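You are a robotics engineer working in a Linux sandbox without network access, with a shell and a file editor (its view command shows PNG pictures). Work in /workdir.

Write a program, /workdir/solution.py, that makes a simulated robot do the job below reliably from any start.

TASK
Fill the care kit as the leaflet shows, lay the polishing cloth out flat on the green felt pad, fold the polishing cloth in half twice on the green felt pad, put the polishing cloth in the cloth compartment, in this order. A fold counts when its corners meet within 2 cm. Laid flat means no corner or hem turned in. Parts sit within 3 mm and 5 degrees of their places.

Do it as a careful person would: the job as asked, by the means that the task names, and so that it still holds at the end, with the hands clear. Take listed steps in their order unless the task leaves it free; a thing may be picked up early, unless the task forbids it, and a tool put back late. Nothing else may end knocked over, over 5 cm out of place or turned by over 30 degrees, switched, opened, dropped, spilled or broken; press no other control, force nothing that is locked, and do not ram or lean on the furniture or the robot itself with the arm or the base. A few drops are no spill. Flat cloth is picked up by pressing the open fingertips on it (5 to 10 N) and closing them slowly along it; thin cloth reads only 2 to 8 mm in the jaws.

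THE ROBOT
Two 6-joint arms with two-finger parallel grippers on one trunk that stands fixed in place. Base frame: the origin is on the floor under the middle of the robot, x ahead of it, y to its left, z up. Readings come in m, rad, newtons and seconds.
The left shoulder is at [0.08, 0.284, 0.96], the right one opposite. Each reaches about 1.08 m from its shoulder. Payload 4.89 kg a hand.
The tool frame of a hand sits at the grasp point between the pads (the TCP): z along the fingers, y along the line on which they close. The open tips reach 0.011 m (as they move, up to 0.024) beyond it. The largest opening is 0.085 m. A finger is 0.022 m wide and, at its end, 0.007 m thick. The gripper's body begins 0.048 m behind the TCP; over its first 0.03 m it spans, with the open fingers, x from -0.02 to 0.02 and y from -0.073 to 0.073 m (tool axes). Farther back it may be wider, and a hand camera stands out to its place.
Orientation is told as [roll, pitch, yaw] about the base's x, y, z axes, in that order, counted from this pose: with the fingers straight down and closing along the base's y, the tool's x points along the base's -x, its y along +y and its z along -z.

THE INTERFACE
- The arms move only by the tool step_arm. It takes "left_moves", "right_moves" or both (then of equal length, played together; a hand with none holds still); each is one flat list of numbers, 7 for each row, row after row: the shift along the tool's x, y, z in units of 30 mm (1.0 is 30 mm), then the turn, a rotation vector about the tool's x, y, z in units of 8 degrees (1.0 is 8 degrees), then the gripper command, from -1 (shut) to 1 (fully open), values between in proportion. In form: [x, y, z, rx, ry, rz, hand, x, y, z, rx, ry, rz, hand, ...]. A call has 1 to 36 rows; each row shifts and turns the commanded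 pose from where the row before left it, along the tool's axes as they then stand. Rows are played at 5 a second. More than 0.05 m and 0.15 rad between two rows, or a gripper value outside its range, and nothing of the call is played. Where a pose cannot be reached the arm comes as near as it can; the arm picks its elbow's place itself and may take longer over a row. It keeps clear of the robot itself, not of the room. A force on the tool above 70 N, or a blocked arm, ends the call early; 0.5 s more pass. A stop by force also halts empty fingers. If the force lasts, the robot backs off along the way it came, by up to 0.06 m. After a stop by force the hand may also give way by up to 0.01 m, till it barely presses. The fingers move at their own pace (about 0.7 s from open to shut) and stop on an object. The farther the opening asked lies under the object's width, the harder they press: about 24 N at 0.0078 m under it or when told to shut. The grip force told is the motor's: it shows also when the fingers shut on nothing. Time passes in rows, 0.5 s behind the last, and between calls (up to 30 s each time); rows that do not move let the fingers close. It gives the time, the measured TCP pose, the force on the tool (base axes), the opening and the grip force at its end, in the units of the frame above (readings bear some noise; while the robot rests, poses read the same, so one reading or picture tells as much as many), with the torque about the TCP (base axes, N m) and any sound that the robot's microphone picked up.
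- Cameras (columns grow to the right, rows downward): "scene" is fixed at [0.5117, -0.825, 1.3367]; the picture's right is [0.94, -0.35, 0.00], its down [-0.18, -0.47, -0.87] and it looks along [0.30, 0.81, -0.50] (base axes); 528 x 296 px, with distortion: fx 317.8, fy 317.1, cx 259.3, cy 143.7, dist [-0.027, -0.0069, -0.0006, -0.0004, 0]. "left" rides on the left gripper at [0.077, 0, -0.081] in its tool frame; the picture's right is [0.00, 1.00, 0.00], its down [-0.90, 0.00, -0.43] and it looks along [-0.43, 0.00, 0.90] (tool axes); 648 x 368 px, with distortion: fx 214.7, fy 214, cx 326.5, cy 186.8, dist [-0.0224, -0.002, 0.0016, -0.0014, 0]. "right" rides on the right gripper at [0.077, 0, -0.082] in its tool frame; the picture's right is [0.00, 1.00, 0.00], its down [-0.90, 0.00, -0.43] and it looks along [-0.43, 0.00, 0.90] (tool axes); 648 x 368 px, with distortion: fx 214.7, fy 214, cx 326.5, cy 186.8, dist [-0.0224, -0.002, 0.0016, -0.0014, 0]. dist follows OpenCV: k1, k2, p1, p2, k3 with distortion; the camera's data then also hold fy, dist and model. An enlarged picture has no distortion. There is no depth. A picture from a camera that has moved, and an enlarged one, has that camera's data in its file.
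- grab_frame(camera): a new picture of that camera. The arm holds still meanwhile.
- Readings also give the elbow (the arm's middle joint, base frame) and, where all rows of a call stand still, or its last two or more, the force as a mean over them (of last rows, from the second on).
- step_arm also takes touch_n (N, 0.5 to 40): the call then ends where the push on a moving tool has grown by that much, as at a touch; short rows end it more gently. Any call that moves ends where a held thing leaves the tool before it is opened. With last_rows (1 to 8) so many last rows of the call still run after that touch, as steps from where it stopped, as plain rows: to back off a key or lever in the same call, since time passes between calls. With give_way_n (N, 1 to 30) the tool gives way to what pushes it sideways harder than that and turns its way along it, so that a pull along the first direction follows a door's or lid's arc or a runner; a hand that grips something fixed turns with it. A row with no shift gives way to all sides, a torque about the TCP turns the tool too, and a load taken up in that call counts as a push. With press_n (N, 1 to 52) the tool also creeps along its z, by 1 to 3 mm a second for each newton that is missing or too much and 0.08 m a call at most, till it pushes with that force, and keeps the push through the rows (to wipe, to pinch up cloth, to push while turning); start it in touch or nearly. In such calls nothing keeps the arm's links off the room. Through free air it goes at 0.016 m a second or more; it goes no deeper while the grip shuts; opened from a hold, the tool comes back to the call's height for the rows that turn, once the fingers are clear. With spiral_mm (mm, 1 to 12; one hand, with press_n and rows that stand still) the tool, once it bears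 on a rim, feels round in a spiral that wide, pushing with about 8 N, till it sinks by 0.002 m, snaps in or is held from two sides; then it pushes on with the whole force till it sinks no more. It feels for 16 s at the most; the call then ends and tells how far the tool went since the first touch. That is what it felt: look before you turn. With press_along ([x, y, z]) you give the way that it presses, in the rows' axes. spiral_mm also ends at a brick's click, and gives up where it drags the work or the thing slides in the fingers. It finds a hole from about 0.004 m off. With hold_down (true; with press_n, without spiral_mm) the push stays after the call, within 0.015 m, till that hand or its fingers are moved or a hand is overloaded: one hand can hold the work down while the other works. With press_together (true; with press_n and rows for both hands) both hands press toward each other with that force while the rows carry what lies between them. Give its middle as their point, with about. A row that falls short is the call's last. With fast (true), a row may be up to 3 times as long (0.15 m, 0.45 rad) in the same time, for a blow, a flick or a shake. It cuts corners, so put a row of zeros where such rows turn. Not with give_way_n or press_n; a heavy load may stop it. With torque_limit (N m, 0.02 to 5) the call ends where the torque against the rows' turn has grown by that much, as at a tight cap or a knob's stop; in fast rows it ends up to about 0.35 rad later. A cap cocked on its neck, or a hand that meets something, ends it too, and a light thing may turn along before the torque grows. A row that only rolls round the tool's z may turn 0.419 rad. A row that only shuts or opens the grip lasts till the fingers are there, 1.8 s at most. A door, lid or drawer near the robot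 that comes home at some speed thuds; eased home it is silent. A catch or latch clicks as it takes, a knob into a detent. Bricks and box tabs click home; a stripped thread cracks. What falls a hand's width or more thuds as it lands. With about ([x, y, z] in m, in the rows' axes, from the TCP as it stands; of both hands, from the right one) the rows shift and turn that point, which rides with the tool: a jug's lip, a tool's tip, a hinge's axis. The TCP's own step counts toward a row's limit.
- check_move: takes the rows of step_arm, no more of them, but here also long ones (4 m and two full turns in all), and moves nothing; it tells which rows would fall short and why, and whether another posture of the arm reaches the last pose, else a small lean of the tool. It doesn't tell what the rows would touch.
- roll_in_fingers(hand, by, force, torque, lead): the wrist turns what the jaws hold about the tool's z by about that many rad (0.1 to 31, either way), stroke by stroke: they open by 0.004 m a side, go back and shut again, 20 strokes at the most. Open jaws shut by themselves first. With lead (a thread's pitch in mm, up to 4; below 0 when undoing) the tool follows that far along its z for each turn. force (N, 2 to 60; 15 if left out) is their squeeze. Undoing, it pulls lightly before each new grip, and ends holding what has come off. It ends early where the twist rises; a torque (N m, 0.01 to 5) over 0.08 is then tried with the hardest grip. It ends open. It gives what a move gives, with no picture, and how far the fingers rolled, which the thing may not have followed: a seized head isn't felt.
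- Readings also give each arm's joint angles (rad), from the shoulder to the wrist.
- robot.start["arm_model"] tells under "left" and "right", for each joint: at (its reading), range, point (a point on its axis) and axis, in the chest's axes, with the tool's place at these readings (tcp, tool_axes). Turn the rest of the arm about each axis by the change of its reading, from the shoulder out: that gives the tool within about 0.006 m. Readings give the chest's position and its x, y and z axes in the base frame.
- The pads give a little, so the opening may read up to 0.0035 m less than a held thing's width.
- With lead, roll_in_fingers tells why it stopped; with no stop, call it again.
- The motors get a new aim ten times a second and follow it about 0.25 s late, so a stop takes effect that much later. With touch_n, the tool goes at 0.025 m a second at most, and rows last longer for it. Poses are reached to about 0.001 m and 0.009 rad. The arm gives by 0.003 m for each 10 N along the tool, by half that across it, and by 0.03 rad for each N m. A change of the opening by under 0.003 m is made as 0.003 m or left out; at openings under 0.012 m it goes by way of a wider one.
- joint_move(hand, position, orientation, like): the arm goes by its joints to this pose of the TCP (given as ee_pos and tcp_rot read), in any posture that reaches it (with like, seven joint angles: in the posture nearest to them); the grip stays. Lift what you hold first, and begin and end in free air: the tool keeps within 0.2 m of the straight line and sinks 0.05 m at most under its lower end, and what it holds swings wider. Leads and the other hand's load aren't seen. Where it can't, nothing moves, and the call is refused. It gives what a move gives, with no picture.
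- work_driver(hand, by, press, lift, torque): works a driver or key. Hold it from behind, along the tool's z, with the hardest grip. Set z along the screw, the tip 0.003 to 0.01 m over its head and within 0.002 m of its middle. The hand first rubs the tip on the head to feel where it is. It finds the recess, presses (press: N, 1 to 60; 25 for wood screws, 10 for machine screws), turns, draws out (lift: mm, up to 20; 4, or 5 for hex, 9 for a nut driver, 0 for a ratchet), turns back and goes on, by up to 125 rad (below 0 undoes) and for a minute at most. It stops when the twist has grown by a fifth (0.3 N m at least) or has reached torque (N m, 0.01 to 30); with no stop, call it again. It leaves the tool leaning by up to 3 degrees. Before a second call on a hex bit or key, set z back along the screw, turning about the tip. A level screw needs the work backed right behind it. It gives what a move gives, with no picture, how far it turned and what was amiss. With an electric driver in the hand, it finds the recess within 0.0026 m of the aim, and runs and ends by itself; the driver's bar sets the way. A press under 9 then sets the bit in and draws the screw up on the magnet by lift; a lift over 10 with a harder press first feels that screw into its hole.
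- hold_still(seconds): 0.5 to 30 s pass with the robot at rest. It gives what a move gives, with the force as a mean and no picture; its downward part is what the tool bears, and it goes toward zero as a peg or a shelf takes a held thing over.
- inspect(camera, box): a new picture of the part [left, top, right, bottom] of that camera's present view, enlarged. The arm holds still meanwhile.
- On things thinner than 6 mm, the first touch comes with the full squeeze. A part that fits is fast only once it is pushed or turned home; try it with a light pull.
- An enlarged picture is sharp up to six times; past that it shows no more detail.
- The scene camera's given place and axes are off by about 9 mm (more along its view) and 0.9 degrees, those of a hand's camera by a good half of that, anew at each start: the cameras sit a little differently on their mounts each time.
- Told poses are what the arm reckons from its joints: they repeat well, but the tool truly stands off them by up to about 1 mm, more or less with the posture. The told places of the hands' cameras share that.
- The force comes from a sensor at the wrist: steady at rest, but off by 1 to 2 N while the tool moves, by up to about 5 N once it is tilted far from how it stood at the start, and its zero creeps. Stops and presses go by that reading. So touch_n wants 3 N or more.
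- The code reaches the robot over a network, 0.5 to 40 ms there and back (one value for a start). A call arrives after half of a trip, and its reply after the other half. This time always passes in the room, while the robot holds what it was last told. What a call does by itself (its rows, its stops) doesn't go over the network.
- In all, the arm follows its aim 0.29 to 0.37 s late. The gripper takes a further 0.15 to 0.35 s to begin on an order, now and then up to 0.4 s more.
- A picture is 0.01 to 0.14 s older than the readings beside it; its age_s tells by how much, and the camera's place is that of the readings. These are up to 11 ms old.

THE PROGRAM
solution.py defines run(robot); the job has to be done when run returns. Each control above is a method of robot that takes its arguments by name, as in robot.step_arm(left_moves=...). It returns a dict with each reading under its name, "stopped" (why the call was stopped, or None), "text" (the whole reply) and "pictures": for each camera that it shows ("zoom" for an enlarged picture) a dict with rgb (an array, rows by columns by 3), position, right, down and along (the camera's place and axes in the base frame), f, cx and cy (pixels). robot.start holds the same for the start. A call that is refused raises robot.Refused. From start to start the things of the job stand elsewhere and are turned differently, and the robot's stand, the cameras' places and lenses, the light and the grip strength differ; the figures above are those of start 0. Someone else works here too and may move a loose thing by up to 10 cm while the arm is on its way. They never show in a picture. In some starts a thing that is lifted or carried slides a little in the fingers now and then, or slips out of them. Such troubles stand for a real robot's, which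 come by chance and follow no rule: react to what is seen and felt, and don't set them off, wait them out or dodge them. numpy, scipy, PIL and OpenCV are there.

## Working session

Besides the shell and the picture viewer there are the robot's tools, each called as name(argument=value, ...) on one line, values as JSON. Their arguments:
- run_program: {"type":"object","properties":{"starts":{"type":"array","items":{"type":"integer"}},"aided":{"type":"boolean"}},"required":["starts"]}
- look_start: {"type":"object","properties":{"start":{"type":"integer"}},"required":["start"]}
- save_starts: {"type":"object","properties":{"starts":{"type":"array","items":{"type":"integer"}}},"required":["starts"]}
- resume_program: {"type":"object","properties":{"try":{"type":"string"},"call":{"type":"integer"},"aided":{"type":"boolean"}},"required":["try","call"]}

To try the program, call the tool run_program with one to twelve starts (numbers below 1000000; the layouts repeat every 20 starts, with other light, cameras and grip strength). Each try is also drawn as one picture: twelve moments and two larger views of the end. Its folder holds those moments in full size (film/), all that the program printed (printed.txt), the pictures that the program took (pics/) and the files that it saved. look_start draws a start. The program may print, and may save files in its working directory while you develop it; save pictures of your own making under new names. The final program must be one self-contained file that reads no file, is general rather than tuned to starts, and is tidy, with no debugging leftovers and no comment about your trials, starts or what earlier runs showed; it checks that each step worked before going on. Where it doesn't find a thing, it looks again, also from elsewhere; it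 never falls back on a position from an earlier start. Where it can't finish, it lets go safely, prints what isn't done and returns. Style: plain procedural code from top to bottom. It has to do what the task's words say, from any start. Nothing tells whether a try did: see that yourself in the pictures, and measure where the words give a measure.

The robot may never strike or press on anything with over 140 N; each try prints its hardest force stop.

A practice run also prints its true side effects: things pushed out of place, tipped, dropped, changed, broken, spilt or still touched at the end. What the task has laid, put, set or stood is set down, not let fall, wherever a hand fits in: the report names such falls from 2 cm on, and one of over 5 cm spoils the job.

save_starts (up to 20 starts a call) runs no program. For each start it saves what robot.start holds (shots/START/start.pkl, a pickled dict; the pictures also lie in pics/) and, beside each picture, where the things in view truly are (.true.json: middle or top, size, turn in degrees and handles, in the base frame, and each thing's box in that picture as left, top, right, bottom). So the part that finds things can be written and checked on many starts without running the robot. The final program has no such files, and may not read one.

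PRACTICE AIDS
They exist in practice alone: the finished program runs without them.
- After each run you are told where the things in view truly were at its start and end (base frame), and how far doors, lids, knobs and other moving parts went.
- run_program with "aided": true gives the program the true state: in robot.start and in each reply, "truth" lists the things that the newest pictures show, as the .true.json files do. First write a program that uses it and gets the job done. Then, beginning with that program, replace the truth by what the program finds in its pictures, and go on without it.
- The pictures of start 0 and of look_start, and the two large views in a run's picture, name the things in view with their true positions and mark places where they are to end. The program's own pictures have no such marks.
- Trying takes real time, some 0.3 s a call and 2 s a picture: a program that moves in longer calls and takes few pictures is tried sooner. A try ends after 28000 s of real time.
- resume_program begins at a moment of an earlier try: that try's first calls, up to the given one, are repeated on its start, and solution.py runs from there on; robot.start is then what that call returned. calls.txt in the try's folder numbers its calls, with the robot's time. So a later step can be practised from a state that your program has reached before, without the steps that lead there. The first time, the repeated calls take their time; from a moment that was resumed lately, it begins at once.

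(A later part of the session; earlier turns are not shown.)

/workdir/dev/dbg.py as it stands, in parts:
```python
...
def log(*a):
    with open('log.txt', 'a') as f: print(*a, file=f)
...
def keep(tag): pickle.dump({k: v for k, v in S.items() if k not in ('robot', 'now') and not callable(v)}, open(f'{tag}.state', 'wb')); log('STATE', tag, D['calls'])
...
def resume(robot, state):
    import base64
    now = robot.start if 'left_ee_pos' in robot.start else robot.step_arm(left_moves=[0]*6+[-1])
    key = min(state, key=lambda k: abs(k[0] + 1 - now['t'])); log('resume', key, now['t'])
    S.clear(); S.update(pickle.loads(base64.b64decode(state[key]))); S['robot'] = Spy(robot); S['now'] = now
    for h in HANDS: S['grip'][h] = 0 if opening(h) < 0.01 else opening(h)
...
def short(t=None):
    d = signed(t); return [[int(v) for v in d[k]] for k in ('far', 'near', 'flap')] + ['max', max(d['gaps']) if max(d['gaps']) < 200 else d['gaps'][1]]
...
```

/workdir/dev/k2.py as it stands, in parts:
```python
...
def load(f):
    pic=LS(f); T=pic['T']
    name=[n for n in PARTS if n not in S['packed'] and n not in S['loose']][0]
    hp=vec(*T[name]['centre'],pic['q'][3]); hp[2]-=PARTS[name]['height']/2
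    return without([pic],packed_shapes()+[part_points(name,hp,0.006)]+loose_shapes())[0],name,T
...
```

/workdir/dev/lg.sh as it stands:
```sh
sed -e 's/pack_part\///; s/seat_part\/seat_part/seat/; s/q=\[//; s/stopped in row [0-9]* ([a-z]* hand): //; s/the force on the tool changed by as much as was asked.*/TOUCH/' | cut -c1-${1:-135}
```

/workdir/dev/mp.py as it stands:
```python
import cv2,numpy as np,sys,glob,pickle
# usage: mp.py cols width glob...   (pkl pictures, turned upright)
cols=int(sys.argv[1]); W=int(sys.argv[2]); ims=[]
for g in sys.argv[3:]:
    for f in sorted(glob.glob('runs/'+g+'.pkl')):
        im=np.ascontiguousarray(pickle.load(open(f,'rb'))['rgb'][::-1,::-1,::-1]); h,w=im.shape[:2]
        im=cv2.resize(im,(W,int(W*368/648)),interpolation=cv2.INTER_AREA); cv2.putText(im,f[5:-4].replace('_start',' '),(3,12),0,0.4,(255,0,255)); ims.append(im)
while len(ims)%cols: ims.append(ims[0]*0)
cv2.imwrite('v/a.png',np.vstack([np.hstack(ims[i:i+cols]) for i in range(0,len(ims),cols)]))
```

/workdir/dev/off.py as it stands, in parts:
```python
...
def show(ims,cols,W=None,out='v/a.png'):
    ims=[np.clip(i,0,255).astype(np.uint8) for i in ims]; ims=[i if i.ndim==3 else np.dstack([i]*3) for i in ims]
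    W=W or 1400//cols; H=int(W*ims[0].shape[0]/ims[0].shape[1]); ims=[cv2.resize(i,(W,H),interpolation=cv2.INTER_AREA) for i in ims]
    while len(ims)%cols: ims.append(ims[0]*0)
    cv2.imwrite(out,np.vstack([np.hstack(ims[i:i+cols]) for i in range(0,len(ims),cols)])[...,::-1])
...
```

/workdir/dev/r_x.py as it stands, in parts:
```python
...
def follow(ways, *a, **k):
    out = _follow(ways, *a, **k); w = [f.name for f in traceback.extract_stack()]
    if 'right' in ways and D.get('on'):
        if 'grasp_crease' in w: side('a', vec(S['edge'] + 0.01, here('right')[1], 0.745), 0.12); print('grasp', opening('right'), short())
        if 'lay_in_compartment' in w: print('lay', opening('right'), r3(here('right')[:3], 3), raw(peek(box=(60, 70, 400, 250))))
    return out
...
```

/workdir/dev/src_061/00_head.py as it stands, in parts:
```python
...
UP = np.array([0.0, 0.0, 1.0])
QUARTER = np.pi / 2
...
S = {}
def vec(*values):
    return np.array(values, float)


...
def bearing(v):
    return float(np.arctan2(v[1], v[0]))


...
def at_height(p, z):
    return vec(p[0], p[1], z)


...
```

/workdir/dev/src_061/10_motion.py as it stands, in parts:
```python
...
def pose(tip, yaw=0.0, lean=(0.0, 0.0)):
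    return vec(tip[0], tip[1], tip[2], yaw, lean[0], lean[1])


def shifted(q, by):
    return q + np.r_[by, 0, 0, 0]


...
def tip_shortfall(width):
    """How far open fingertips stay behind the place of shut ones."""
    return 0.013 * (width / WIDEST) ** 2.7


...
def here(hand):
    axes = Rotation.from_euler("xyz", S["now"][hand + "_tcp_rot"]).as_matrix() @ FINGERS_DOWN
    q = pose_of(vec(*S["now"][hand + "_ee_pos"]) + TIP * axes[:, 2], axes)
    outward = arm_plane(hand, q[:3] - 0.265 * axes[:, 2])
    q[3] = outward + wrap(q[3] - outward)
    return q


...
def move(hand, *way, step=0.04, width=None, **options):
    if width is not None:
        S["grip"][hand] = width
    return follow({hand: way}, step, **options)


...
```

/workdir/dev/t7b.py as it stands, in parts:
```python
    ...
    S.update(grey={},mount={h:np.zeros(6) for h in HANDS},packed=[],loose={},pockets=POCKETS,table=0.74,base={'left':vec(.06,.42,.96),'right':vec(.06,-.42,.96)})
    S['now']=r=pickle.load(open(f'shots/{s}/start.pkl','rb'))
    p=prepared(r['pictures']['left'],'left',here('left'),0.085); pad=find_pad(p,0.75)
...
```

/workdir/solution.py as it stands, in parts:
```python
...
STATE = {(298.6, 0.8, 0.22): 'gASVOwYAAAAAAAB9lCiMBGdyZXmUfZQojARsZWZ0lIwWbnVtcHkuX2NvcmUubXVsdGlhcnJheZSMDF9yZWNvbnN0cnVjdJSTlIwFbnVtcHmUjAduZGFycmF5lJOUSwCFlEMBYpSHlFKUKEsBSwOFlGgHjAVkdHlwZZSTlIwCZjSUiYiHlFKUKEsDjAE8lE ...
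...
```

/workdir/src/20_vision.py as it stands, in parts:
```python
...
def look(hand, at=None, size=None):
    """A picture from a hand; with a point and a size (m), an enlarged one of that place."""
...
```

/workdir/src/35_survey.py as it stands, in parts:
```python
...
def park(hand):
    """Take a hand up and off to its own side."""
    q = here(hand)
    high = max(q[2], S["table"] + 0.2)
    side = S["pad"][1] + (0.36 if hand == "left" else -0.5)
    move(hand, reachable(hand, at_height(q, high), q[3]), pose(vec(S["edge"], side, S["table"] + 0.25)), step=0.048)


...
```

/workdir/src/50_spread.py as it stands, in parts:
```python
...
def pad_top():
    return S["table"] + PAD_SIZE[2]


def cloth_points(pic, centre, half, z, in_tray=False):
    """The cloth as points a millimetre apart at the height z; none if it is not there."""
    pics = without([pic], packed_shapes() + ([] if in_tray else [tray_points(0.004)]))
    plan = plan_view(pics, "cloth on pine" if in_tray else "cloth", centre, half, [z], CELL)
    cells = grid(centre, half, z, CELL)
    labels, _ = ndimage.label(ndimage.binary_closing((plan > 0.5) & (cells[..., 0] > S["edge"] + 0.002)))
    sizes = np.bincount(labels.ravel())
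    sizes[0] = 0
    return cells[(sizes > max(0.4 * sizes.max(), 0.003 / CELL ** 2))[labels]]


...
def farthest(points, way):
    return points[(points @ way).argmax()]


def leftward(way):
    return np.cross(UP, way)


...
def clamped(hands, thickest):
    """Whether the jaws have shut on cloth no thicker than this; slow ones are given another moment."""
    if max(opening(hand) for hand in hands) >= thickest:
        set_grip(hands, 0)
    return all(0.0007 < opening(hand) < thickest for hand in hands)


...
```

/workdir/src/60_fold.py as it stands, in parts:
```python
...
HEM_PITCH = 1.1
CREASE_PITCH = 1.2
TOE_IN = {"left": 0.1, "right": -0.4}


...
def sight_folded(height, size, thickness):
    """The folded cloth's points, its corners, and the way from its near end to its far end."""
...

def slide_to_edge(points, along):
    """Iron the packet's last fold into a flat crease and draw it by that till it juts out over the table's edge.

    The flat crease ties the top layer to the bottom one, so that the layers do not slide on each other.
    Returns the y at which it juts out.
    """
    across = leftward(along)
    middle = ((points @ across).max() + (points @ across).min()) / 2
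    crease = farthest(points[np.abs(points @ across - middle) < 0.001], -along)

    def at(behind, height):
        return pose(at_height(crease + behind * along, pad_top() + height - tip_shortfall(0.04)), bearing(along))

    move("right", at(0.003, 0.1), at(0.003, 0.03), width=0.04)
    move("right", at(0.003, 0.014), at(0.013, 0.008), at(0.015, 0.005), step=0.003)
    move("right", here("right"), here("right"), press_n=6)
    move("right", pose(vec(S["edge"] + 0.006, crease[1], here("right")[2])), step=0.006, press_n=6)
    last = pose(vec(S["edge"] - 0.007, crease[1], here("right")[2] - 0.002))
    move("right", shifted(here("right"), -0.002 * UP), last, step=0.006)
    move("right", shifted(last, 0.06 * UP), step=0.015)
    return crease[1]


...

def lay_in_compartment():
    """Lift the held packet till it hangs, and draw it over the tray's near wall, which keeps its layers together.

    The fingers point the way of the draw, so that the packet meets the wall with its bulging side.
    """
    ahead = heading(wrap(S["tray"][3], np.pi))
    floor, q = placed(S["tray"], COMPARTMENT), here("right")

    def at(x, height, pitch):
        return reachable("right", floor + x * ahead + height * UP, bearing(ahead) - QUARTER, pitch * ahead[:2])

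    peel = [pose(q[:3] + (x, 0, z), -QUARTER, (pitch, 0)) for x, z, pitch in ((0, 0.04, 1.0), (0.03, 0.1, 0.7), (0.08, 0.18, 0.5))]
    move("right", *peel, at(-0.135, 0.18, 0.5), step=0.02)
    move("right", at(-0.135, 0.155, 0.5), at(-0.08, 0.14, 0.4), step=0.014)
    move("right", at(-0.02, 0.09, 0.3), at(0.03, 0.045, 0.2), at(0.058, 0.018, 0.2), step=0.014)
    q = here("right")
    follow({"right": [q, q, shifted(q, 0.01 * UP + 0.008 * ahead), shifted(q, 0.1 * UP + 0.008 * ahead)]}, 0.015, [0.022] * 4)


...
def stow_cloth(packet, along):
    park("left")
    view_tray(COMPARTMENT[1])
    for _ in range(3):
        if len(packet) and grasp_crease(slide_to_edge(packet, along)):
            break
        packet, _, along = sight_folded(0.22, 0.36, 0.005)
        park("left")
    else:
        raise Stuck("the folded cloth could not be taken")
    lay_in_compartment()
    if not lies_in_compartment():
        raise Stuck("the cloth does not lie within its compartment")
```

```bash
cd /workdir; cat mk.sh; cat dev/x.sh; cat dev/dbg.py; ls dev; cat dev/r_full.py; cat dev/x6.tpl; cat dev/off.py
```

```text
#!/bin/bash
cd /workdir; cat src/*.py dev/dbg.py > solution.py; [ -n "$2" ] && python3 dev/st.py "$2" >> solution.py; cat dev/$1.py >> solution.py; python3 -m py_compile solution.py
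#!/bin/bash
# x.sh template 'params' state
cd /workdir; python3 -c "
import sys; open('dev/r_x.py','w').write(open('dev/$1.tpl').read().replace('PARAMS', sys.argv[1]))" "$2"; ./mk.sh r_x "$3"

# ---- dev helpers
import pickle, time, sys, traceback
D = dict(n=0, calls=0, truth={}, t0=time.time())
def log(*a):
    with open('log.txt', 'a') as f: print(*a, file=f)
def r3(v, k=4): return np.round(np.array(v, float), k).tolist()
def who():
    return '/'.join([f.name for f in traceback.extract_stack()[:-2] if f.name not in ('follow', 'move', '<module>', 'run', 'look', 'call', 'wrapped', '<lambda>', '<listcomp>','<dictcomp>') and f.filename == who.__code__.co_filename][-2:])
class Spy:
    def __init__(s, robot): s.r = robot; s.start = robot.start; s.Refused = robot.Refused
    def __getattr__(s, name):
        def call(**kw):
            r = getattr(s.r, name)(**kw); D['calls'] += 1
            D['truth'].update({t['name']: t for t in r.get('truth') or []})
            if name in ('grab_frame', 'inspect'):
                pic = dict(list(r['pictures'].values())[0]); h = kw['camera']; pic.update(hand=h, truth=r.get('truth'))
                if h in HANDS: pic.update(q=here(h), width=opening(h))
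                pic['S'] = {k: v for k, v in S.items() if k not in ('robot', 'now') and not callable(v)}
                D['n'] += 1; D['last'] = r.get('truth'); tag = f"{D['n']:03d}_{who().split('/')[-1]}"
                pickle.dump(pic, open(tag + '.pkl', 'wb')); log(f"#{D['calls']} PIC {tag} {h}")
            else:
                old = S['now']; S['now'] = r
                for h in HANDS:
                    if h + '_moves' in kw or kw.get('hand') == h:
                        extra = [l[:160] for l in r['text'].split('\n') if not l.startswith(('chest', 'left joints', 'right joints', 'left_', 'right_', 't:', 'stopped'))]
                        log(f"#{D['calls']} t={r['t']:.1f} {who()} {h[0]} q={r3(here(h))} F={r[h+'_wrist_force']} w={r[h+'_width']}", (r['stopped'] or '')[:90], extra or '')
                S['now'] = old
            return r
        return call
def keep(tag): pickle.dump({k: v for k, v in S.items() if k not in ('robot', 'now') and not callable(v)}, open(f'{tag}.state', 'wb')); log('STATE', tag, D['calls'])
def hook(name, after):
    f = globals()[name]
    def wrapped(*a, **k):
        out = f(*a, **k)
        try: after(out, *a, **k)
        except Exception as e: log('hook', name, repr(e))
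        return out
    globals()[name] = wrapped
def seen(name): return {t['name']: t for t in D.get('last') or []}.get(name)
hook('fit_part', lambda o, pic, n, pl: log('   fit', n, r3(o[0]), round(o[1], 2), 'err', seen(n) and r3((o[0][:2] - seen(n)['centre'][:2]) * 1000, 1), seen(n) and seen(n)['centre']))
hook('track_tray', lambda o, *a: log('   tray', o, r3(S['tray']), [(t['name'], t.get('centre'), t.get('yaw')) for t in D.get('last') or [] if 'tray' in t['name'] or (t['name'] in PARTS and t['name'] not in S['loose'] and t['name'] not in S['packed'])]))
hook('spot_parts', lambda o, *a: log('   spot', {n: round(apart(p, D['truth'][n]['centre']) * 1000) if n in D['truth'] else r3(p) for n, p in S['loose'].items()}))
hook('plan_grasp', lambda o, *a: log('   plan', o and {k: round(float(v), 3) for k, v in o.items()}))
hook('survey', lambda o: (log('   survey', {k: r3(S[k]) for k in ('pad', 'tray', 'edge', 'table')}, {h: r3(S['mount'][h] * 1000, 1) for h in HANDS}), keep('survey')))
def spy(tag, at=None, size=0.5):
    pic = D.get('scene')
    if pic is None: pic = D['scene'] = dict(position=vec(0.5117,-0.825,1.3367), right=vec(.94,-.35,0), down=vec(-.18,-.47,-.87), along=vec(.3,.81,-.5))
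    at = vec(S['pad'][0]-0.12, S['pad'][1]-0.03, 0.76) if at is None else at
    d = at - pic['position']; z = d @ pic['along']; u = 318*(d@pic['right'])/z+259; v = 317*(d@pic['down'])/z+144; s = 318*size/z/2
    r = S['robot'].r.inspect(camera='scene', box=[int(max(0,u-s*1.4)), int(max(0,v-s*0.8)), int(min(528,u+s*1.4)), int(min(296,v+s*0.8))]); D['calls'] += 1; D['n'] += 1
    pickle.dump(dict(rgb=r['pictures']['zoom']['rgb'][::-1,::-1]), open(f"{D['n']:03d}_spy_{tag}.pkl", 'wb'))
    t = {t['name']: t for t in r.get('truth') or []}.get('polishing cloth'); log(f"#{D['calls']} SPY", tag, t and (t['own_corners'], t['top_z'], t['lies_open']))
def cl():
    t = seen('polishing cloth'); return t and (t['own_corners'], t['top_z'], t['lies_open'])
hook('cloth_points', lambda o, *a, **k: cl() and log('   cloth', cl(), gaps(seen('polishing cloth'))))
def resume(robot, state):
    import base64
    now = robot.start if 'left_ee_pos' in robot.start else robot.step_arm(left_moves=[0]*6+[-1])
    key = min(state, key=lambda k: abs(k[0] + 1 - now['t'])); log('resume', key, now['t'])
    S.clear(); S.update(pickle.loads(base64.b64decode(state[key]))); S['robot'] = Spy(robot); S['now'] = now
    for h in HANDS: S['grip'][h] = 0 if opening(h) < 0.01 else opening(h)
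def quick(robot):
    begin(Spy(robot)); T = {t['name']: t for t in robot.start['truth']}; p = T['green felt pad']['top']
    S.update(pad=vec(p[0], p[1], 0.74, 0), table=0.74, edge=p[0] - 0.2, tray=vec(p[0] + 0.067, p[1] - 0.385, 0.74, 0), packed=[], loose={}, end=-0.6)
    c = T['cork block']['centre']; D['seed'] = int(robot.start['pictures']['scene']['rgb'].sum()) % 100000
def peek(cam='scene', box=(100, 90, 300, 210), tag=None):
    r = S['robot'].r.inspect(camera=cam, box=list(box)); D['calls'] += 1
    if tag: D['n'] += 1; pickle.dump(dict(rgb=r['pictures']['zoom']['rgb'][::-1,::-1]), open(f"{D['n']:03d}_spy_{tag}.pkl", 'wb'))
    return {t['name']: t for t in r.get('truth') or []}.get('polishing cloth')
def gaps(t):
    c = np.array(t['own_corners']); d = np.linalg.norm(c[:, None] - c, axis=-1) * 1000
    return sorted(np.round(d[np.triu_indices(4, 1)]).astype(int).tolist())
def order():
    c = np.array(seen('polishing cloth')['own_corners']); m = c.mean(0)
    S['order'] = [int(np.argmax((c - m) @ heading((k + 0.5) * QUARTER))) for k in range(4)]
def signed(t=None, skew=0.0):
    """NL-FL, NR-FR, FR-FL in strip axes (along, across), mm"""
    t = t or seen('polishing cloth'); c = np.array(t['own_corners'])[S['order']] @ turn(skew) * 1000
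    return dict(far=r3(c[0] - c[3], 0), near=r3(c[1] - c[2], 0), flap=r3(((c[1] + c[2]) - (c[0] + c[3])) / 2, 0), gaps=gaps(t), top=t['top_z'], open=t['lies_open'])
def spy_pinch():
    for h, i, j in (('left', 0, 3), ('right', 1, 2)):
        t = peek() if h == 'left' else t
        if t:
            d = np.linalg.norm((np.array(t['own_corners'])[S['order']] - here(h)[:3])[:, :2], axis=1) * 1000
            print('   pinch', h, 'top', round(d[i]), 'bottom', round(d[j]), 'w', opening(h))
hook('wing_spans', lambda o, *a: log('   spans', r3(o, 3)))
hook('corners_of', lambda o, p: log('   corners', r3(o[0][:, :2], 3), 'blunt', round(o[1], 3), 'area', round(area(p) / SIDE ** 2, 3)))
def raw(t=None):
    t = t or peek(); return t and np.round(np.array(t['own_corners'])[S['order']] * 1000).astype(int).tolist()
def short(t=None):
    d = signed(t); return [[int(v) for v in d[k]] for k in ('far', 'near', 'flap')] + ['max', max(d['gaps']) if max(d['gaps']) < 200 else d['gaps'][1]]
def side(tag, at, size=0.1):
    pic = look('left', at, size)
base.py
d1.py
dbg.py
e1.py
e10.py
e11.py
e12.py
e13.py
e14.py
e15.py
e16.py
e17.py
e18.py
e19.py
e2.py
e20.py
e21.py
e22.py
e23.py
e3.py
e4.py
e5.py
e6.py
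e7.py
e8.py
e9.py
fold_flip_v1.py
k1.py
k2.py
k3.py
k4.py
k5.py
k6.py
kin.py
lg.sh
m1.py
m4.py
mm.py
mp.py
off.py
pk.py
r_chk.py
r_cloth.py
r_draws.py
r_f.py
r_full.py
r_kit.py
r_p.py
r_spread.py
r_stow.py
r_stow.tpl
r_w.py
r_x.py
src_061
st.py
t1.py
t10.py
t11.py
t2.py
t3.py
t4.py
t5.py
t6.py
t7.py
t7b.py
t8.py
t9.py
tvs.py
v.sh
vis.py
x.sh
x1.tpl
x2.tpl
x3.tpl
x4.tpl
x5.tpl
x6.tpl

def _held(name, grasp):
    t = seen(name)
    if t:
        e = (vec(*t['centre']) - held_place(name, grasp)[:3] - height_of(name) / 2 * UP) * 1000
        log('   held', name, r3(e, 1), t.get('yaw'))
        if np.abs(e).max() > 3: log('   ! held', name, r3(e, 1))
_seat = seat_part
def seat_part(name, grasp, probes):
    _held(name, grasp); D['probes'] = 0; ok = _seat(name, grasp, probes)
    D.setdefault('pr', []).append(D['probes'])
    if not ok: log('   ! seat failed', name)
    return ok
hook('lower_onto', lambda o, *a: D.update(probes=D.get('probes', 0) + 1))
hook('sight_tray', lambda o, *a: S['packed'] and log('   ! sight_tray', r3(o)))
def _kit(o):
    keep('kit'); T = D['truth']; tr = T['care kit tray']; place = vec(*tr['centre'][:2], 0.74, np.radians(tr['yaw'] + 90))
    e = {n: np.linalg.norm(vec(*T[n]['centre']) - placed(place, vec(*POCKETS[n], TRAY_FLOOR + height_of(n) / 2))) for n in PARTS}
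    log('   = kit', round(S['now']['t']), 'probes', ''.join(map(str, D.get('pr', []))), 'worst', round(max(e.values()) * 1000))
hook('fill_kit', _kit)
hook('draw_onto_pad', lambda o, *a: D.update(draws=D.get('draws', 0) + 1))
hook('stroke', lambda o, *a: D.update(strokes=D.get('strokes', 0) + 1))
def _flat(o):
    if seen('polishing cloth'): order()
    keep('flat'); log('   = flat', o is not None, 'draws', D.get('draws'), 'strokes', D.get('strokes'), cl() and (cl()[1:], gaps(seen('polishing cloth'))))
hook('smoothed_corners', _flat)
hook('pinch', lambda o, p: log('   = pinch', o, [opening(h) for h in p]))
hook('grasp_hem', lambda o, *a: log('   = hem', o, [opening(h) for h in HANDS]))
hook('grasp_crease', lambda o, *a: log('   = crease', o, opening('right')))
def _neat(o, points, along, length, width):
    sides = (np.ptp(points @ along), np.ptp(points @ leftward(along))); tag = 'strip' if length > 0.2 else 'packet'
    keep(tag); log('   =', tag, o, r3(sides, 3), round(area(points) / np.prod(sides), 3), seen('polishing cloth') and short())
hook('is_neat', _neat)
hook('slide_to_edge', lambda o, *a: log('   = slid', S['robot'].r.start.get('truth') and short(peek(box=(60, 70, 330, 230)))))
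hook('lies_in_compartment', lambda o: log('   = end', o, seen('polishing cloth') and short()))
def report():
    for l in open('log.txt'):
        l = l.rstrip()
        if l.startswith(('   !', '   =', 'hook')): print(l.strip()[:150].replace('np.float64', ''))
        elif 'stopped in' in l and 'as was asked' not in l or 'left the tool' in l or ('TOUCH' in l or 'as was asked' in l) and ('pick_part' in l or 'drag' in l): print('!', l[:45], l[l.find(' w='):][:70])
    print(round(S['now']['t']), round(time.time() - D['t0']))
_run = run
def run(robot):
    try: _run(Spy(robot))
    finally: report()

P = dict(more=0, left=0); P.update(PARAMS)
_follow = follow
def follow(ways, *a, **k):
    out = _follow(ways, *a, **k); w = [f.name for f in traceback.extract_stack()]
    if 'right' in ways and D.get('on'):
        if 'grasp_crease' in w: side('a', vec(S['edge'] + 0.01, here('right')[1], 0.745), 0.12); print('grasp', opening('right'), short())
        if 'lay_in_compartment' in w: print('lay', opening('right'), r3(here('right')[:3], 3), raw(peek(box=(60, 70, 400, 250))))
    return out
def run(robot):
    resume(robot, STATE)
    p, c, along = sight_folded(0.22, 0.36, 0.005); print(short())
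    move('left', pose(vec(S['edge'] + 0.02, c[1][1] + 0.09, 0.81), -1.57, (0, -1.1))); D['on'] = 1
    y = slide_to_edge(p, along)
    if P['more']:
        q = pose(vec(S['edge'] + 0.012, y, S['table'] + 0.004))
        move('right', shifted(q, 0.02 * UP)); move('right', q, step=0.004); move("right", here("right"), here("right"), press_n=6)
        move('right', shifted(here('right'), vec(-P['more'], 0, 0)), step=0.004, press_n=6); move('right', shifted(here('right'), 0.06 * UP), step=0.015)
    print('slid', S['edge'], raw(peek(box=(60, 70, 400, 250))))
    if grasp_crease(y + P['left']):
        park('left'); lay_in_compartment(); print(lies_in_compartment(), short())
import sys,glob,pickle,os
for f in sorted(glob.glob('/workdir/src/*.py')): exec(compile(open(f).read(),f,'exec'))
np.set_printoptions(precision=4,suppress=True,linewidth=200)
S["grey"]={}; S["mount"]={h:np.zeros(6) for h in HANDS}
def L(d,n):
    p=pickle.load(open(f'{d}/{n}.pkl','rb')); return prepared(p,p['hand'],p['q'],p['width'])
def TR(d):
    s=int(d.split('start')[1])%20; import json; T={}
    for f in glob.glob(f'/workdir/shots/{s}/pics/*.true.json'): T.update({t['name']:t for t in json.load(open(f))['things']})
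    for f in glob.glob(d+'/p_*.pkl'): T.update({t['name']:t for t in pickle.load(open(f,'rb'))['truth'] or []})
    return T
def show(ims,cols,W=None,out='v/a.png'):
    ims=[np.clip(i,0,255).astype(np.uint8) for i in ims]; ims=[i if i.ndim==3 else np.dstack([i]*3) for i in ims]
    W=W or 1400//cols; H=int(W*ims[0].shape[0]/ims[0].shape[1]); ims=[cv2.resize(i,(W,H),interpolation=cv2.INTER_AREA) for i in ims]
    while len(ims)%cols: ims.append(ims[0]*0)
    cv2.imwrite(out,np.vstack([np.hstack(ims[i:i+cols]) for i in range(0,len(ims),cols)])[...,::-1])
def tv(pic,c,half,z,cell=0.001,image=None):
    return np.ascontiguousarray(sample(pic,pic['rgb'] if image is None else image,grid(c,half,z,cell))[::-1,::-1])
DS=sorted(glob.glob('runs/03[23]_start*'))
def LS(f):
    f=glob.glob('runs/'+f+'*.pkl')[0]; p=pickle.load(open(f,'rb')); S.update(p['S']); o=prepared(p,p['hand'],p['q'],p['width']); o['T']={t['name']:t for t in p.get('truth') or []}; return o
```

```bash
cd /workdir; ls runs | tail -20
```

```text
070_start80
071_start80
072_start80
073_start80
074_start83
075_start83
076_start83
077_start83
078_start101
078_start102
078_start104
078_start105
078_start106
078_start109
078_start111
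078_start112
079_start111
080_start111
081_start111
082_start111
```

```bash
cd /workdir; python3 - <<'E'
import re
p='src/50_spread.py'; s=open(p).read()
s=s.replace('''def cloth_points(pic, centre, half, z, in_tray=False):
    """The cloth as points a millimetre apart at the height z; none if it is not there."""''','''def cloth_points(pic, centre, half, z, in_tray=False, past_edge=-0.002):
    """The cloth as points a millimetre apart at the height z; none if it is not there."""''')
s=s.replace('''(cells[..., 0] > S["edge"] + 0.002)))''','''(cells[..., 0] > S["edge"] - past_edge)))''')
open(p,'w').write(s)
E
cat > dev/x7.tpl <<'E'

P = dict(more=0, left=0); P.update(PARAMS)
def run(robot):
    resume(robot, STATE)
    p, c, along = sight_folded(0.22, 0.36, 0.005); print(short())
    park('left')
    y = slide_to_edge(p, along)
    spot = vec(S['edge'], y, S['table'])
    move('right', pose(spot + (0.065, 0, 0.07)))
    pic = look('right', spot, 0.2)
    pts = cloth_points(pic, spot, 0.1, S['table'] + 0.002, past_edge=0.06)
    print(S['edge'], [round(pts[np.abs(pts[:, 1] - y - d) < 0.002][:, 0].min() - S['edge'], 4) for d in (-0.06, -0.03, -0.01, 0, 0.01, 0.03, 0.06)])
    keep('slid')
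E
dev/x.sh x7 '{}' 078_start111/packet.state; cat dev/st.py
```

```text
import sys,glob,pickle,base64,re,os
out={}
for g in sys.argv[1].split():
    for f in glob.glob('runs/'+g):
        tag=os.path.basename(f)[:-6]; log=open(os.path.dirname(f)+'/log.txt').read()
        head=log[:log.index('STATE '+tag)]
        t=float(re.findall(r' t=([\d.]+) ',head)[-1]); s=pickle.load(open(f,'rb'))
        out[(t,round(float(s['pad'][0]),2),round(float(s['pad'][1]),2))]=base64.b64encode(pickle.dumps(s)).decode()
print('STATE =',out)
```

resume_program(try="078_start111", call=168, aided=true)

```text
start 111: the program ran to its end; ended at 320 s after 12 calls; force stops 0; side effects: none; picture: runs/083_start111/film.png
truly, at the start (base frame, m): cork block middle [0.687, -0.068, 0.755], turned -80.0 degrees; wax tin middle [0.674, -0.245, 0.756], turned -44.0 degrees; wax brush middle [0.73, -0.421, 0.77], turned -133.0 degrees; oil bottle middle [0.691, -0.147, 0.786], turned -55.0 degrees; yellow wax stick middle [0.627, -0.153, 0.771], turned -46.0 degrees; red wax stick middle [0.636, -0.349, 0.771], turned -123.0 degrees; black wax stick middle [0.728, -0.326, 0.771], turned -25.0 degrees; polishing cloth middle [0.772, 0.597, 0.755], its own corners [[0.661, 0.58, 0.741], [0.707, 0.512, 0.748], [0.853, 0.634, 0.741], [0.731, 0.681, 0.741]], 33% lying open; green felt pad top [0.795, 0.215, 0.743], turned -90.0 degrees; cloth compartment top [0.862, -0.1, 0.746], turned -90.0 degrees; care kit tray middle [0.862, -0.17, 0.757], turned -90.0 degrees
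truly, at the end (base frame, m): cork block middle [0.833, -0.239, 0.761], turned -90.0 degrees; wax tin middle [0.92, -0.241, 0.762], turned -44.0 degrees; wax brush middle [0.922, -0.306, 0.776], turned -134.0 degrees; oil bottle middle [0.866, -0.305, 0.792], turned -56.0 degrees; yellow wax stick middle [0.785, -0.284, 0.777], turned -46.0 degrees; red wax stick middle [0.787, -0.321, 0.777], turned -123.0 degrees; black wax stick middle [0.818, -0.303, 0.777], turned -25.0 degrees; polishing cloth middle [0.66, 0.124, 0.745], its own corners [[0.729, 0.195, 0.744], [0.731, 0.194, 0.744], [0.725, 0.194, 0.746], [0.73, 0.191, 0.746]], 25% lying open; green felt pad top [0.795, 0.215, 0.743], turned -90.0 degrees; cloth compartment top [0.862, -0.1, 0.746], turned -90.0 degrees; care kit tray middle [0.862, -0.17, 0.757], turned -90.0 degrees
[[-2, 1, 0], [2, -2, -1], [-3, -2, 2], 'max', 6]
0.5940843957622404 [np.float64(-0.01), np.float64(-0.01), np.float64(-0.01), np.float64(-0.01), np.float64(-0.01), np.float64(-0.011), np.float64(-0.01)]
```

```bash
cd /workdir; ls runs/083_start111; python3 dev/mp.py 2 700 '083_start111/00*'; cat runs/083_start111/log.txt | dev/lg.sh 170
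```

```text
001_look_down.pkl
002_.pkl
calls.txt
film
film.png
log.txt
pics
printed.txt
slid.state
solution.py
resume (298.6, 0.8, 0.22) 298.6
#1 t=299.7 sight_folded/park r 0.5938, -0.2842, 0.9895, 0.002, 0.004, -0.002] F=[-0.1, 0.8, 0.2] w=0.03  
#2 t=300.5 sight_folded/look_down l 0.7726, 0.1404, 0.9593, -0.002, -0.0, -0.002] F=[0.1, 0.3, 0.3] w=0.0  
#3 PIC 001_look_down left
   cloth ([[0.86, 0.193, 0.744], [0.862, 0.192, 0.744], [0.857, 0.191, 0.747], [0.859, 0.189, 0.746]], 0.756, 0.26) [2, 3, 5, 5, 5, 6]
   corners [[0.857, 0.193], [0.716, 0.193], [0.718, 0.046], [0.86, 0.044]] blunt 0.014 area 0.25
#4 t=303.7 park l 0.5919, 0.5745, 0.99, 0.007, -0.002, -0.003] F=[0.4, 0.4, -0.4] w=0.0  
#5 t=307.1 slide_to_edge r 0.7182, 0.1213, 0.7706, -0.007, -0.004, 0.004] F=[0.0, 0.4, 0.1] w=0.04  
#6 t=310.2 slide_to_edge r 0.7301, 0.1204, 0.7475, -0.007, -0.004, 0.004] F=[-2.2, 0.4, 2.3] w=0.0404  
#7 t=311.2 slide_to_edge r 0.7301, 0.1213, 0.7467, -0.007, -0.004, 0.002] F=[-3.4, -0.2, 6.1] w=0.0404  
#8 t=316.3 slide_to_edge r 0.6009, 0.1214, 0.7437, -0.002, 0.002, -0.005] F=[0.9, 0.5, 2.2] w=0.0404  
#9 t=317.8 slide_to_edge r 0.5878, 0.1214, 0.7431, -0.003, 0.005, -0.004] F=[0.4, -0.2, 3.8] w=0.0404  
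#10 t=319.2 slide_to_edge r 0.5865, 0.1214, 0.8002, -0.003, -0.003, 0.0] F=[0.0, 0.5, 0.4] w=0.04  
#11 t=320.3  r 0.6583, 0.1208, 0.8091, 0.007, -0.007, -0.0] F=[0.0, 0.7, 0.0] w=0.04  
#12 PIC 002_ right
   cloth ([[0.729, 0.195, 0.744], [0.731, 0.194, 0.744], [0.725, 0.194, 0.746], [0.73, 0.191, 0.746]], 0.755, 0.25) [2, 4, 5, 5, 6, 6]
STATE slid 12
```

View /workdir/v/a.png

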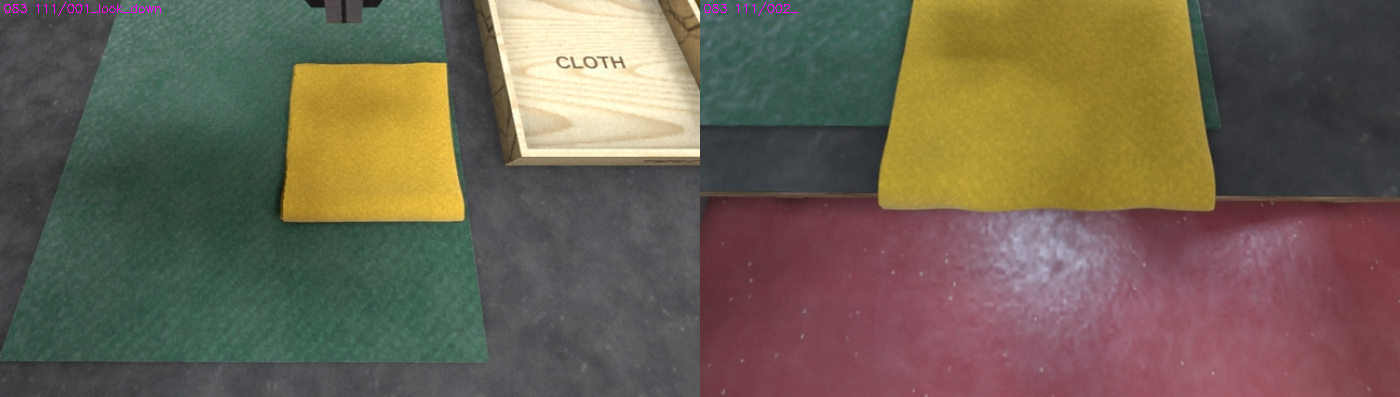

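```bash
cd /workdir; ls shots; python3 - <<'E'
exec(open('dev/off.py').read())
ims=[]
for s in sorted(os.listdir('shots'),key=int):
    st=pickle.load(open(f'shots/{s}/start.pkl','rb')); im=st['pictures']['right']['rgb'].copy(); cv2.putText(im,s,(10,60),0,2,(255,0,255),4); ims.append(im)
show(ims,5,280)
E
```

```text
0
1
10
11
12
13
14
15
16
17
18
19
2
3
4
5
6
7
8
9
```

View /workdir/v/a.png

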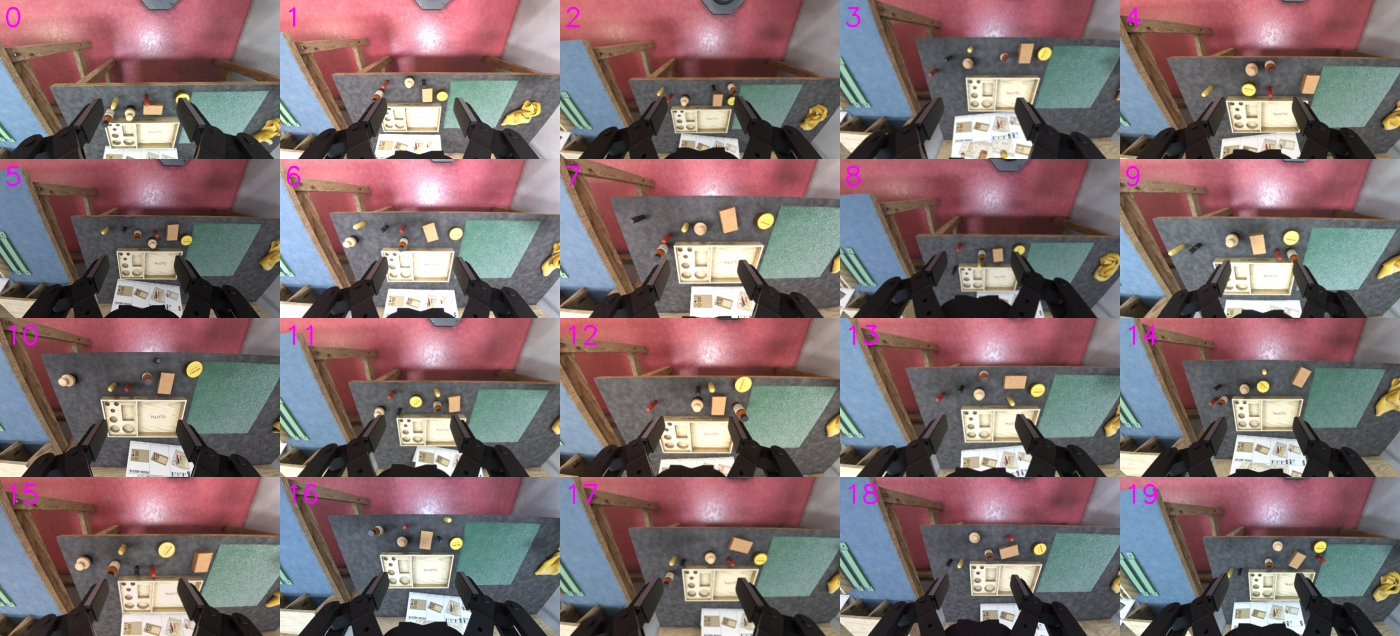

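```bash
cd /workdir; python3 - <<'E'
p='src/60_fold.py'; s=open(p).read()
a=s.index('def slide_to_edge'); b=s.index('def lay_in_compartment')
s=s[:a]+'''def overhang_at(y):
    """How far the cloth juts out over the table's edge."""
    spot = vec(S["edge"], y, S["table"])
    move("right", pose(spot + (0.065, 0, 0.07)))
    points = cloth_points(look("right", spot, 0.16), spot, 0.08, S["table"] + 0.002, past_edge=0.05)
    return S["edge"] - points[np.abs(points[:, 1] - y) < 0.01][:, 0].min(initial=S["edge"] + 0.08)


def draw_to_edge(way_down, y):
    """Come down on the packet with the open fingertips and draw it along, till they stand over the table's edge."""
    move("right", shifted(way_down[0], 0.08 * UP), shifted(way_down[0], 0.016 * UP), width=0.04)
    move("right", *way_down, step=0.003)
    move("right", here("right"), here("right"), press_n=6)
    move("right", pose(vec(min(S["edge"] + 0.006, here("right")[0]), y, here("right")[2])), step=0.006, press_n=6)
    last = pose(vec(S["edge"] - 0.007, y, here("right")[2] - 0.002))
    move("right", shifted(here("right"), -0.002 * UP), last, step=0.006)
    move("right", shifted(last, 0.04 * UP), step=0.015)


def slide_to_edge(points, along):
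    """Iron the packet's last fold into a flat crease and draw it by that till it juts out over the table's edge.

    The flat crease ties the top layer to the bottom one, so that the layers do not slide on each other.
    Returns the y at which it juts out, and by how much.
    """
    across = leftward(along)
    middle = ((points @ across).max() + (points @ across).min()) / 2
    crease = farthest(points[np.abs(points @ across - middle) < 0.001], -along)
    y, level = crease[1], pad_top() - tip_shortfall(0.04)
    draw_to_edge([pose(at_height(crease + behind * along, level + height), bearing(along))
                  for behind, height in ((0.003, 0.014), (0.013, 0.008), (0.015, 0.005))], y)
    juts = overhang_at(y)
    if -0.01 < juts < CREASE_BITE + 0.002:
        draw_to_edge([pose(vec(S["edge"] + 0.011 - juts, y, level + height)) for height in (0.01, 0.003)], y)
        juts = overhang_at(y)
    return y, juts


def grasp_crease(y, juts):
    """Take the crease that juts out by its faces; the lower finger comes up under it as the jaws shut."""
    bite = min(CREASE_BITE - juts, -0.003)

    def jaws(gap, ahead, height):
        lower = vec(S["edge"] + ahead, y, S["table"] + height)
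        return pose(lower + gap / 2 * vec(np.cos(CREASE_PITCH), 0, np.sin(CREASE_PITCH)), -QUARTER, (CREASE_PITCH, 0))

    if juts < CREASE_BITE:
        return False
    way_in = [pose(vec(S["edge"] - 0.04, y, S["table"] + 0.09), -QUARTER, (0.8, 0))]
    way_in += [jaws(0.048, bite - back, -0.022) for back in (0.04, 0.016, 0)]
    closing = [(0.04, -0.014), (0.032, -0.007), (0.024, -0.002), (0.016, 0), (0.008, 0.001)] + [(0, 0.003)] * 3
    if move("right", *way_in, step=0.025, width=0.048):
        follow({"right": [jaws(gap, bite, height) for gap, height in closing]}, 0.02, [gap for gap, _ in closing])
        if clamped(["right"], 0.007):
            return True
    move("right", *way_in[::-1], step=0.025, width=0.048)
    return False


'''+s[b:]
s=s.replace('grasp_crease(slide_to_edge(packet, along))','grasp_crease(*slide_to_edge(packet, along))')
s=s.replace('CREASE_PITCH = 1.2\n','CREASE_PITCH = 1.2\nCREASE_BITE = 0.007\n')
open(p,'w').write(s)
p='dev/r_full.py'; s=open(p).read()
s=s.replace("log('   = slid', S['robot']","log('   = slid', round(o[1], 3), S['robot']")
open(p,'w').write(s)
E
python3 - <<'E'
exec(open('/workdir/dev/off.py').read())
os.chdir('/workdir')
print(sorted(os.listdir('runs/078_start105'))[-40:])
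E
grep -n "STATE\|= " runs/078_start105/log.txt | grep -v " q=" | tail -12
```

```text
['010_overview.pkl', '011_pick_part.pkl', '012_pack_part.pkl', '013_pick_part.pkl', '014_pack_part.pkl', '015_pick_part.pkl', '016_pack_part.pkl', '017_pick_part.pkl', '018_pack_part.pkl', '019_pick_part.pkl', '020_pack_part.pkl', '021_pick_part.pkl', '022_pack_part.pkl', '023_pick_part.pkl', '024_pack_part.pkl', '025_look_down.pkl', '026_sight_cloth.pkl', '027_look_down.pkl', '028_wing_spans.pkl', '029_look_down.pkl', '030_look_down.pkl', '031_far_hem.pkl', '032_far_hem.pkl', '033_look_down.pkl', '034_far_hem.pkl', '035_look_down.pkl', '036_look_down.pkl', '037_look_down.pkl', 'calls.txt', 'film', 'film.png', 'flat.state', 'kit.state', 'log.txt', 'packet.state', 'pics', 'printed.txt', 'solution.py', 'strip.state', 'survey.state']
150:   = kit 161 probes 1311111 worst 2
193:STATE flat 147
194:   = flat True draws 1 strokes 3 ((0.752, 0.99), [290, 293, 294, 294, 413, 416])
203:   = pinch True [0.002, 0.002]
225:STATE strip 163
226:   = strip True [0.268, 0.151] 0.97 [[-1, 5, 2], [-6, -2, 5], [-288, -6, -20], 'max', 8]
231:   = hem True [0.0023, 0.002]
247:STATE packet 173
248:   = packet True [0.152, 0.15] 0.959 [[-1, 4, 0], [19, 1, -13], [-1, -6, 8], 'max', 23]
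259:   = slid [[-1, 3, 0], [23, 2, -13], [-5, -10, 8], 'max', 26]
262:   = crease True 0.0039
271:   = end True [[-4, 3, -5], [-14, -2, 0], [6, -2, -2], 'max', 15]
```

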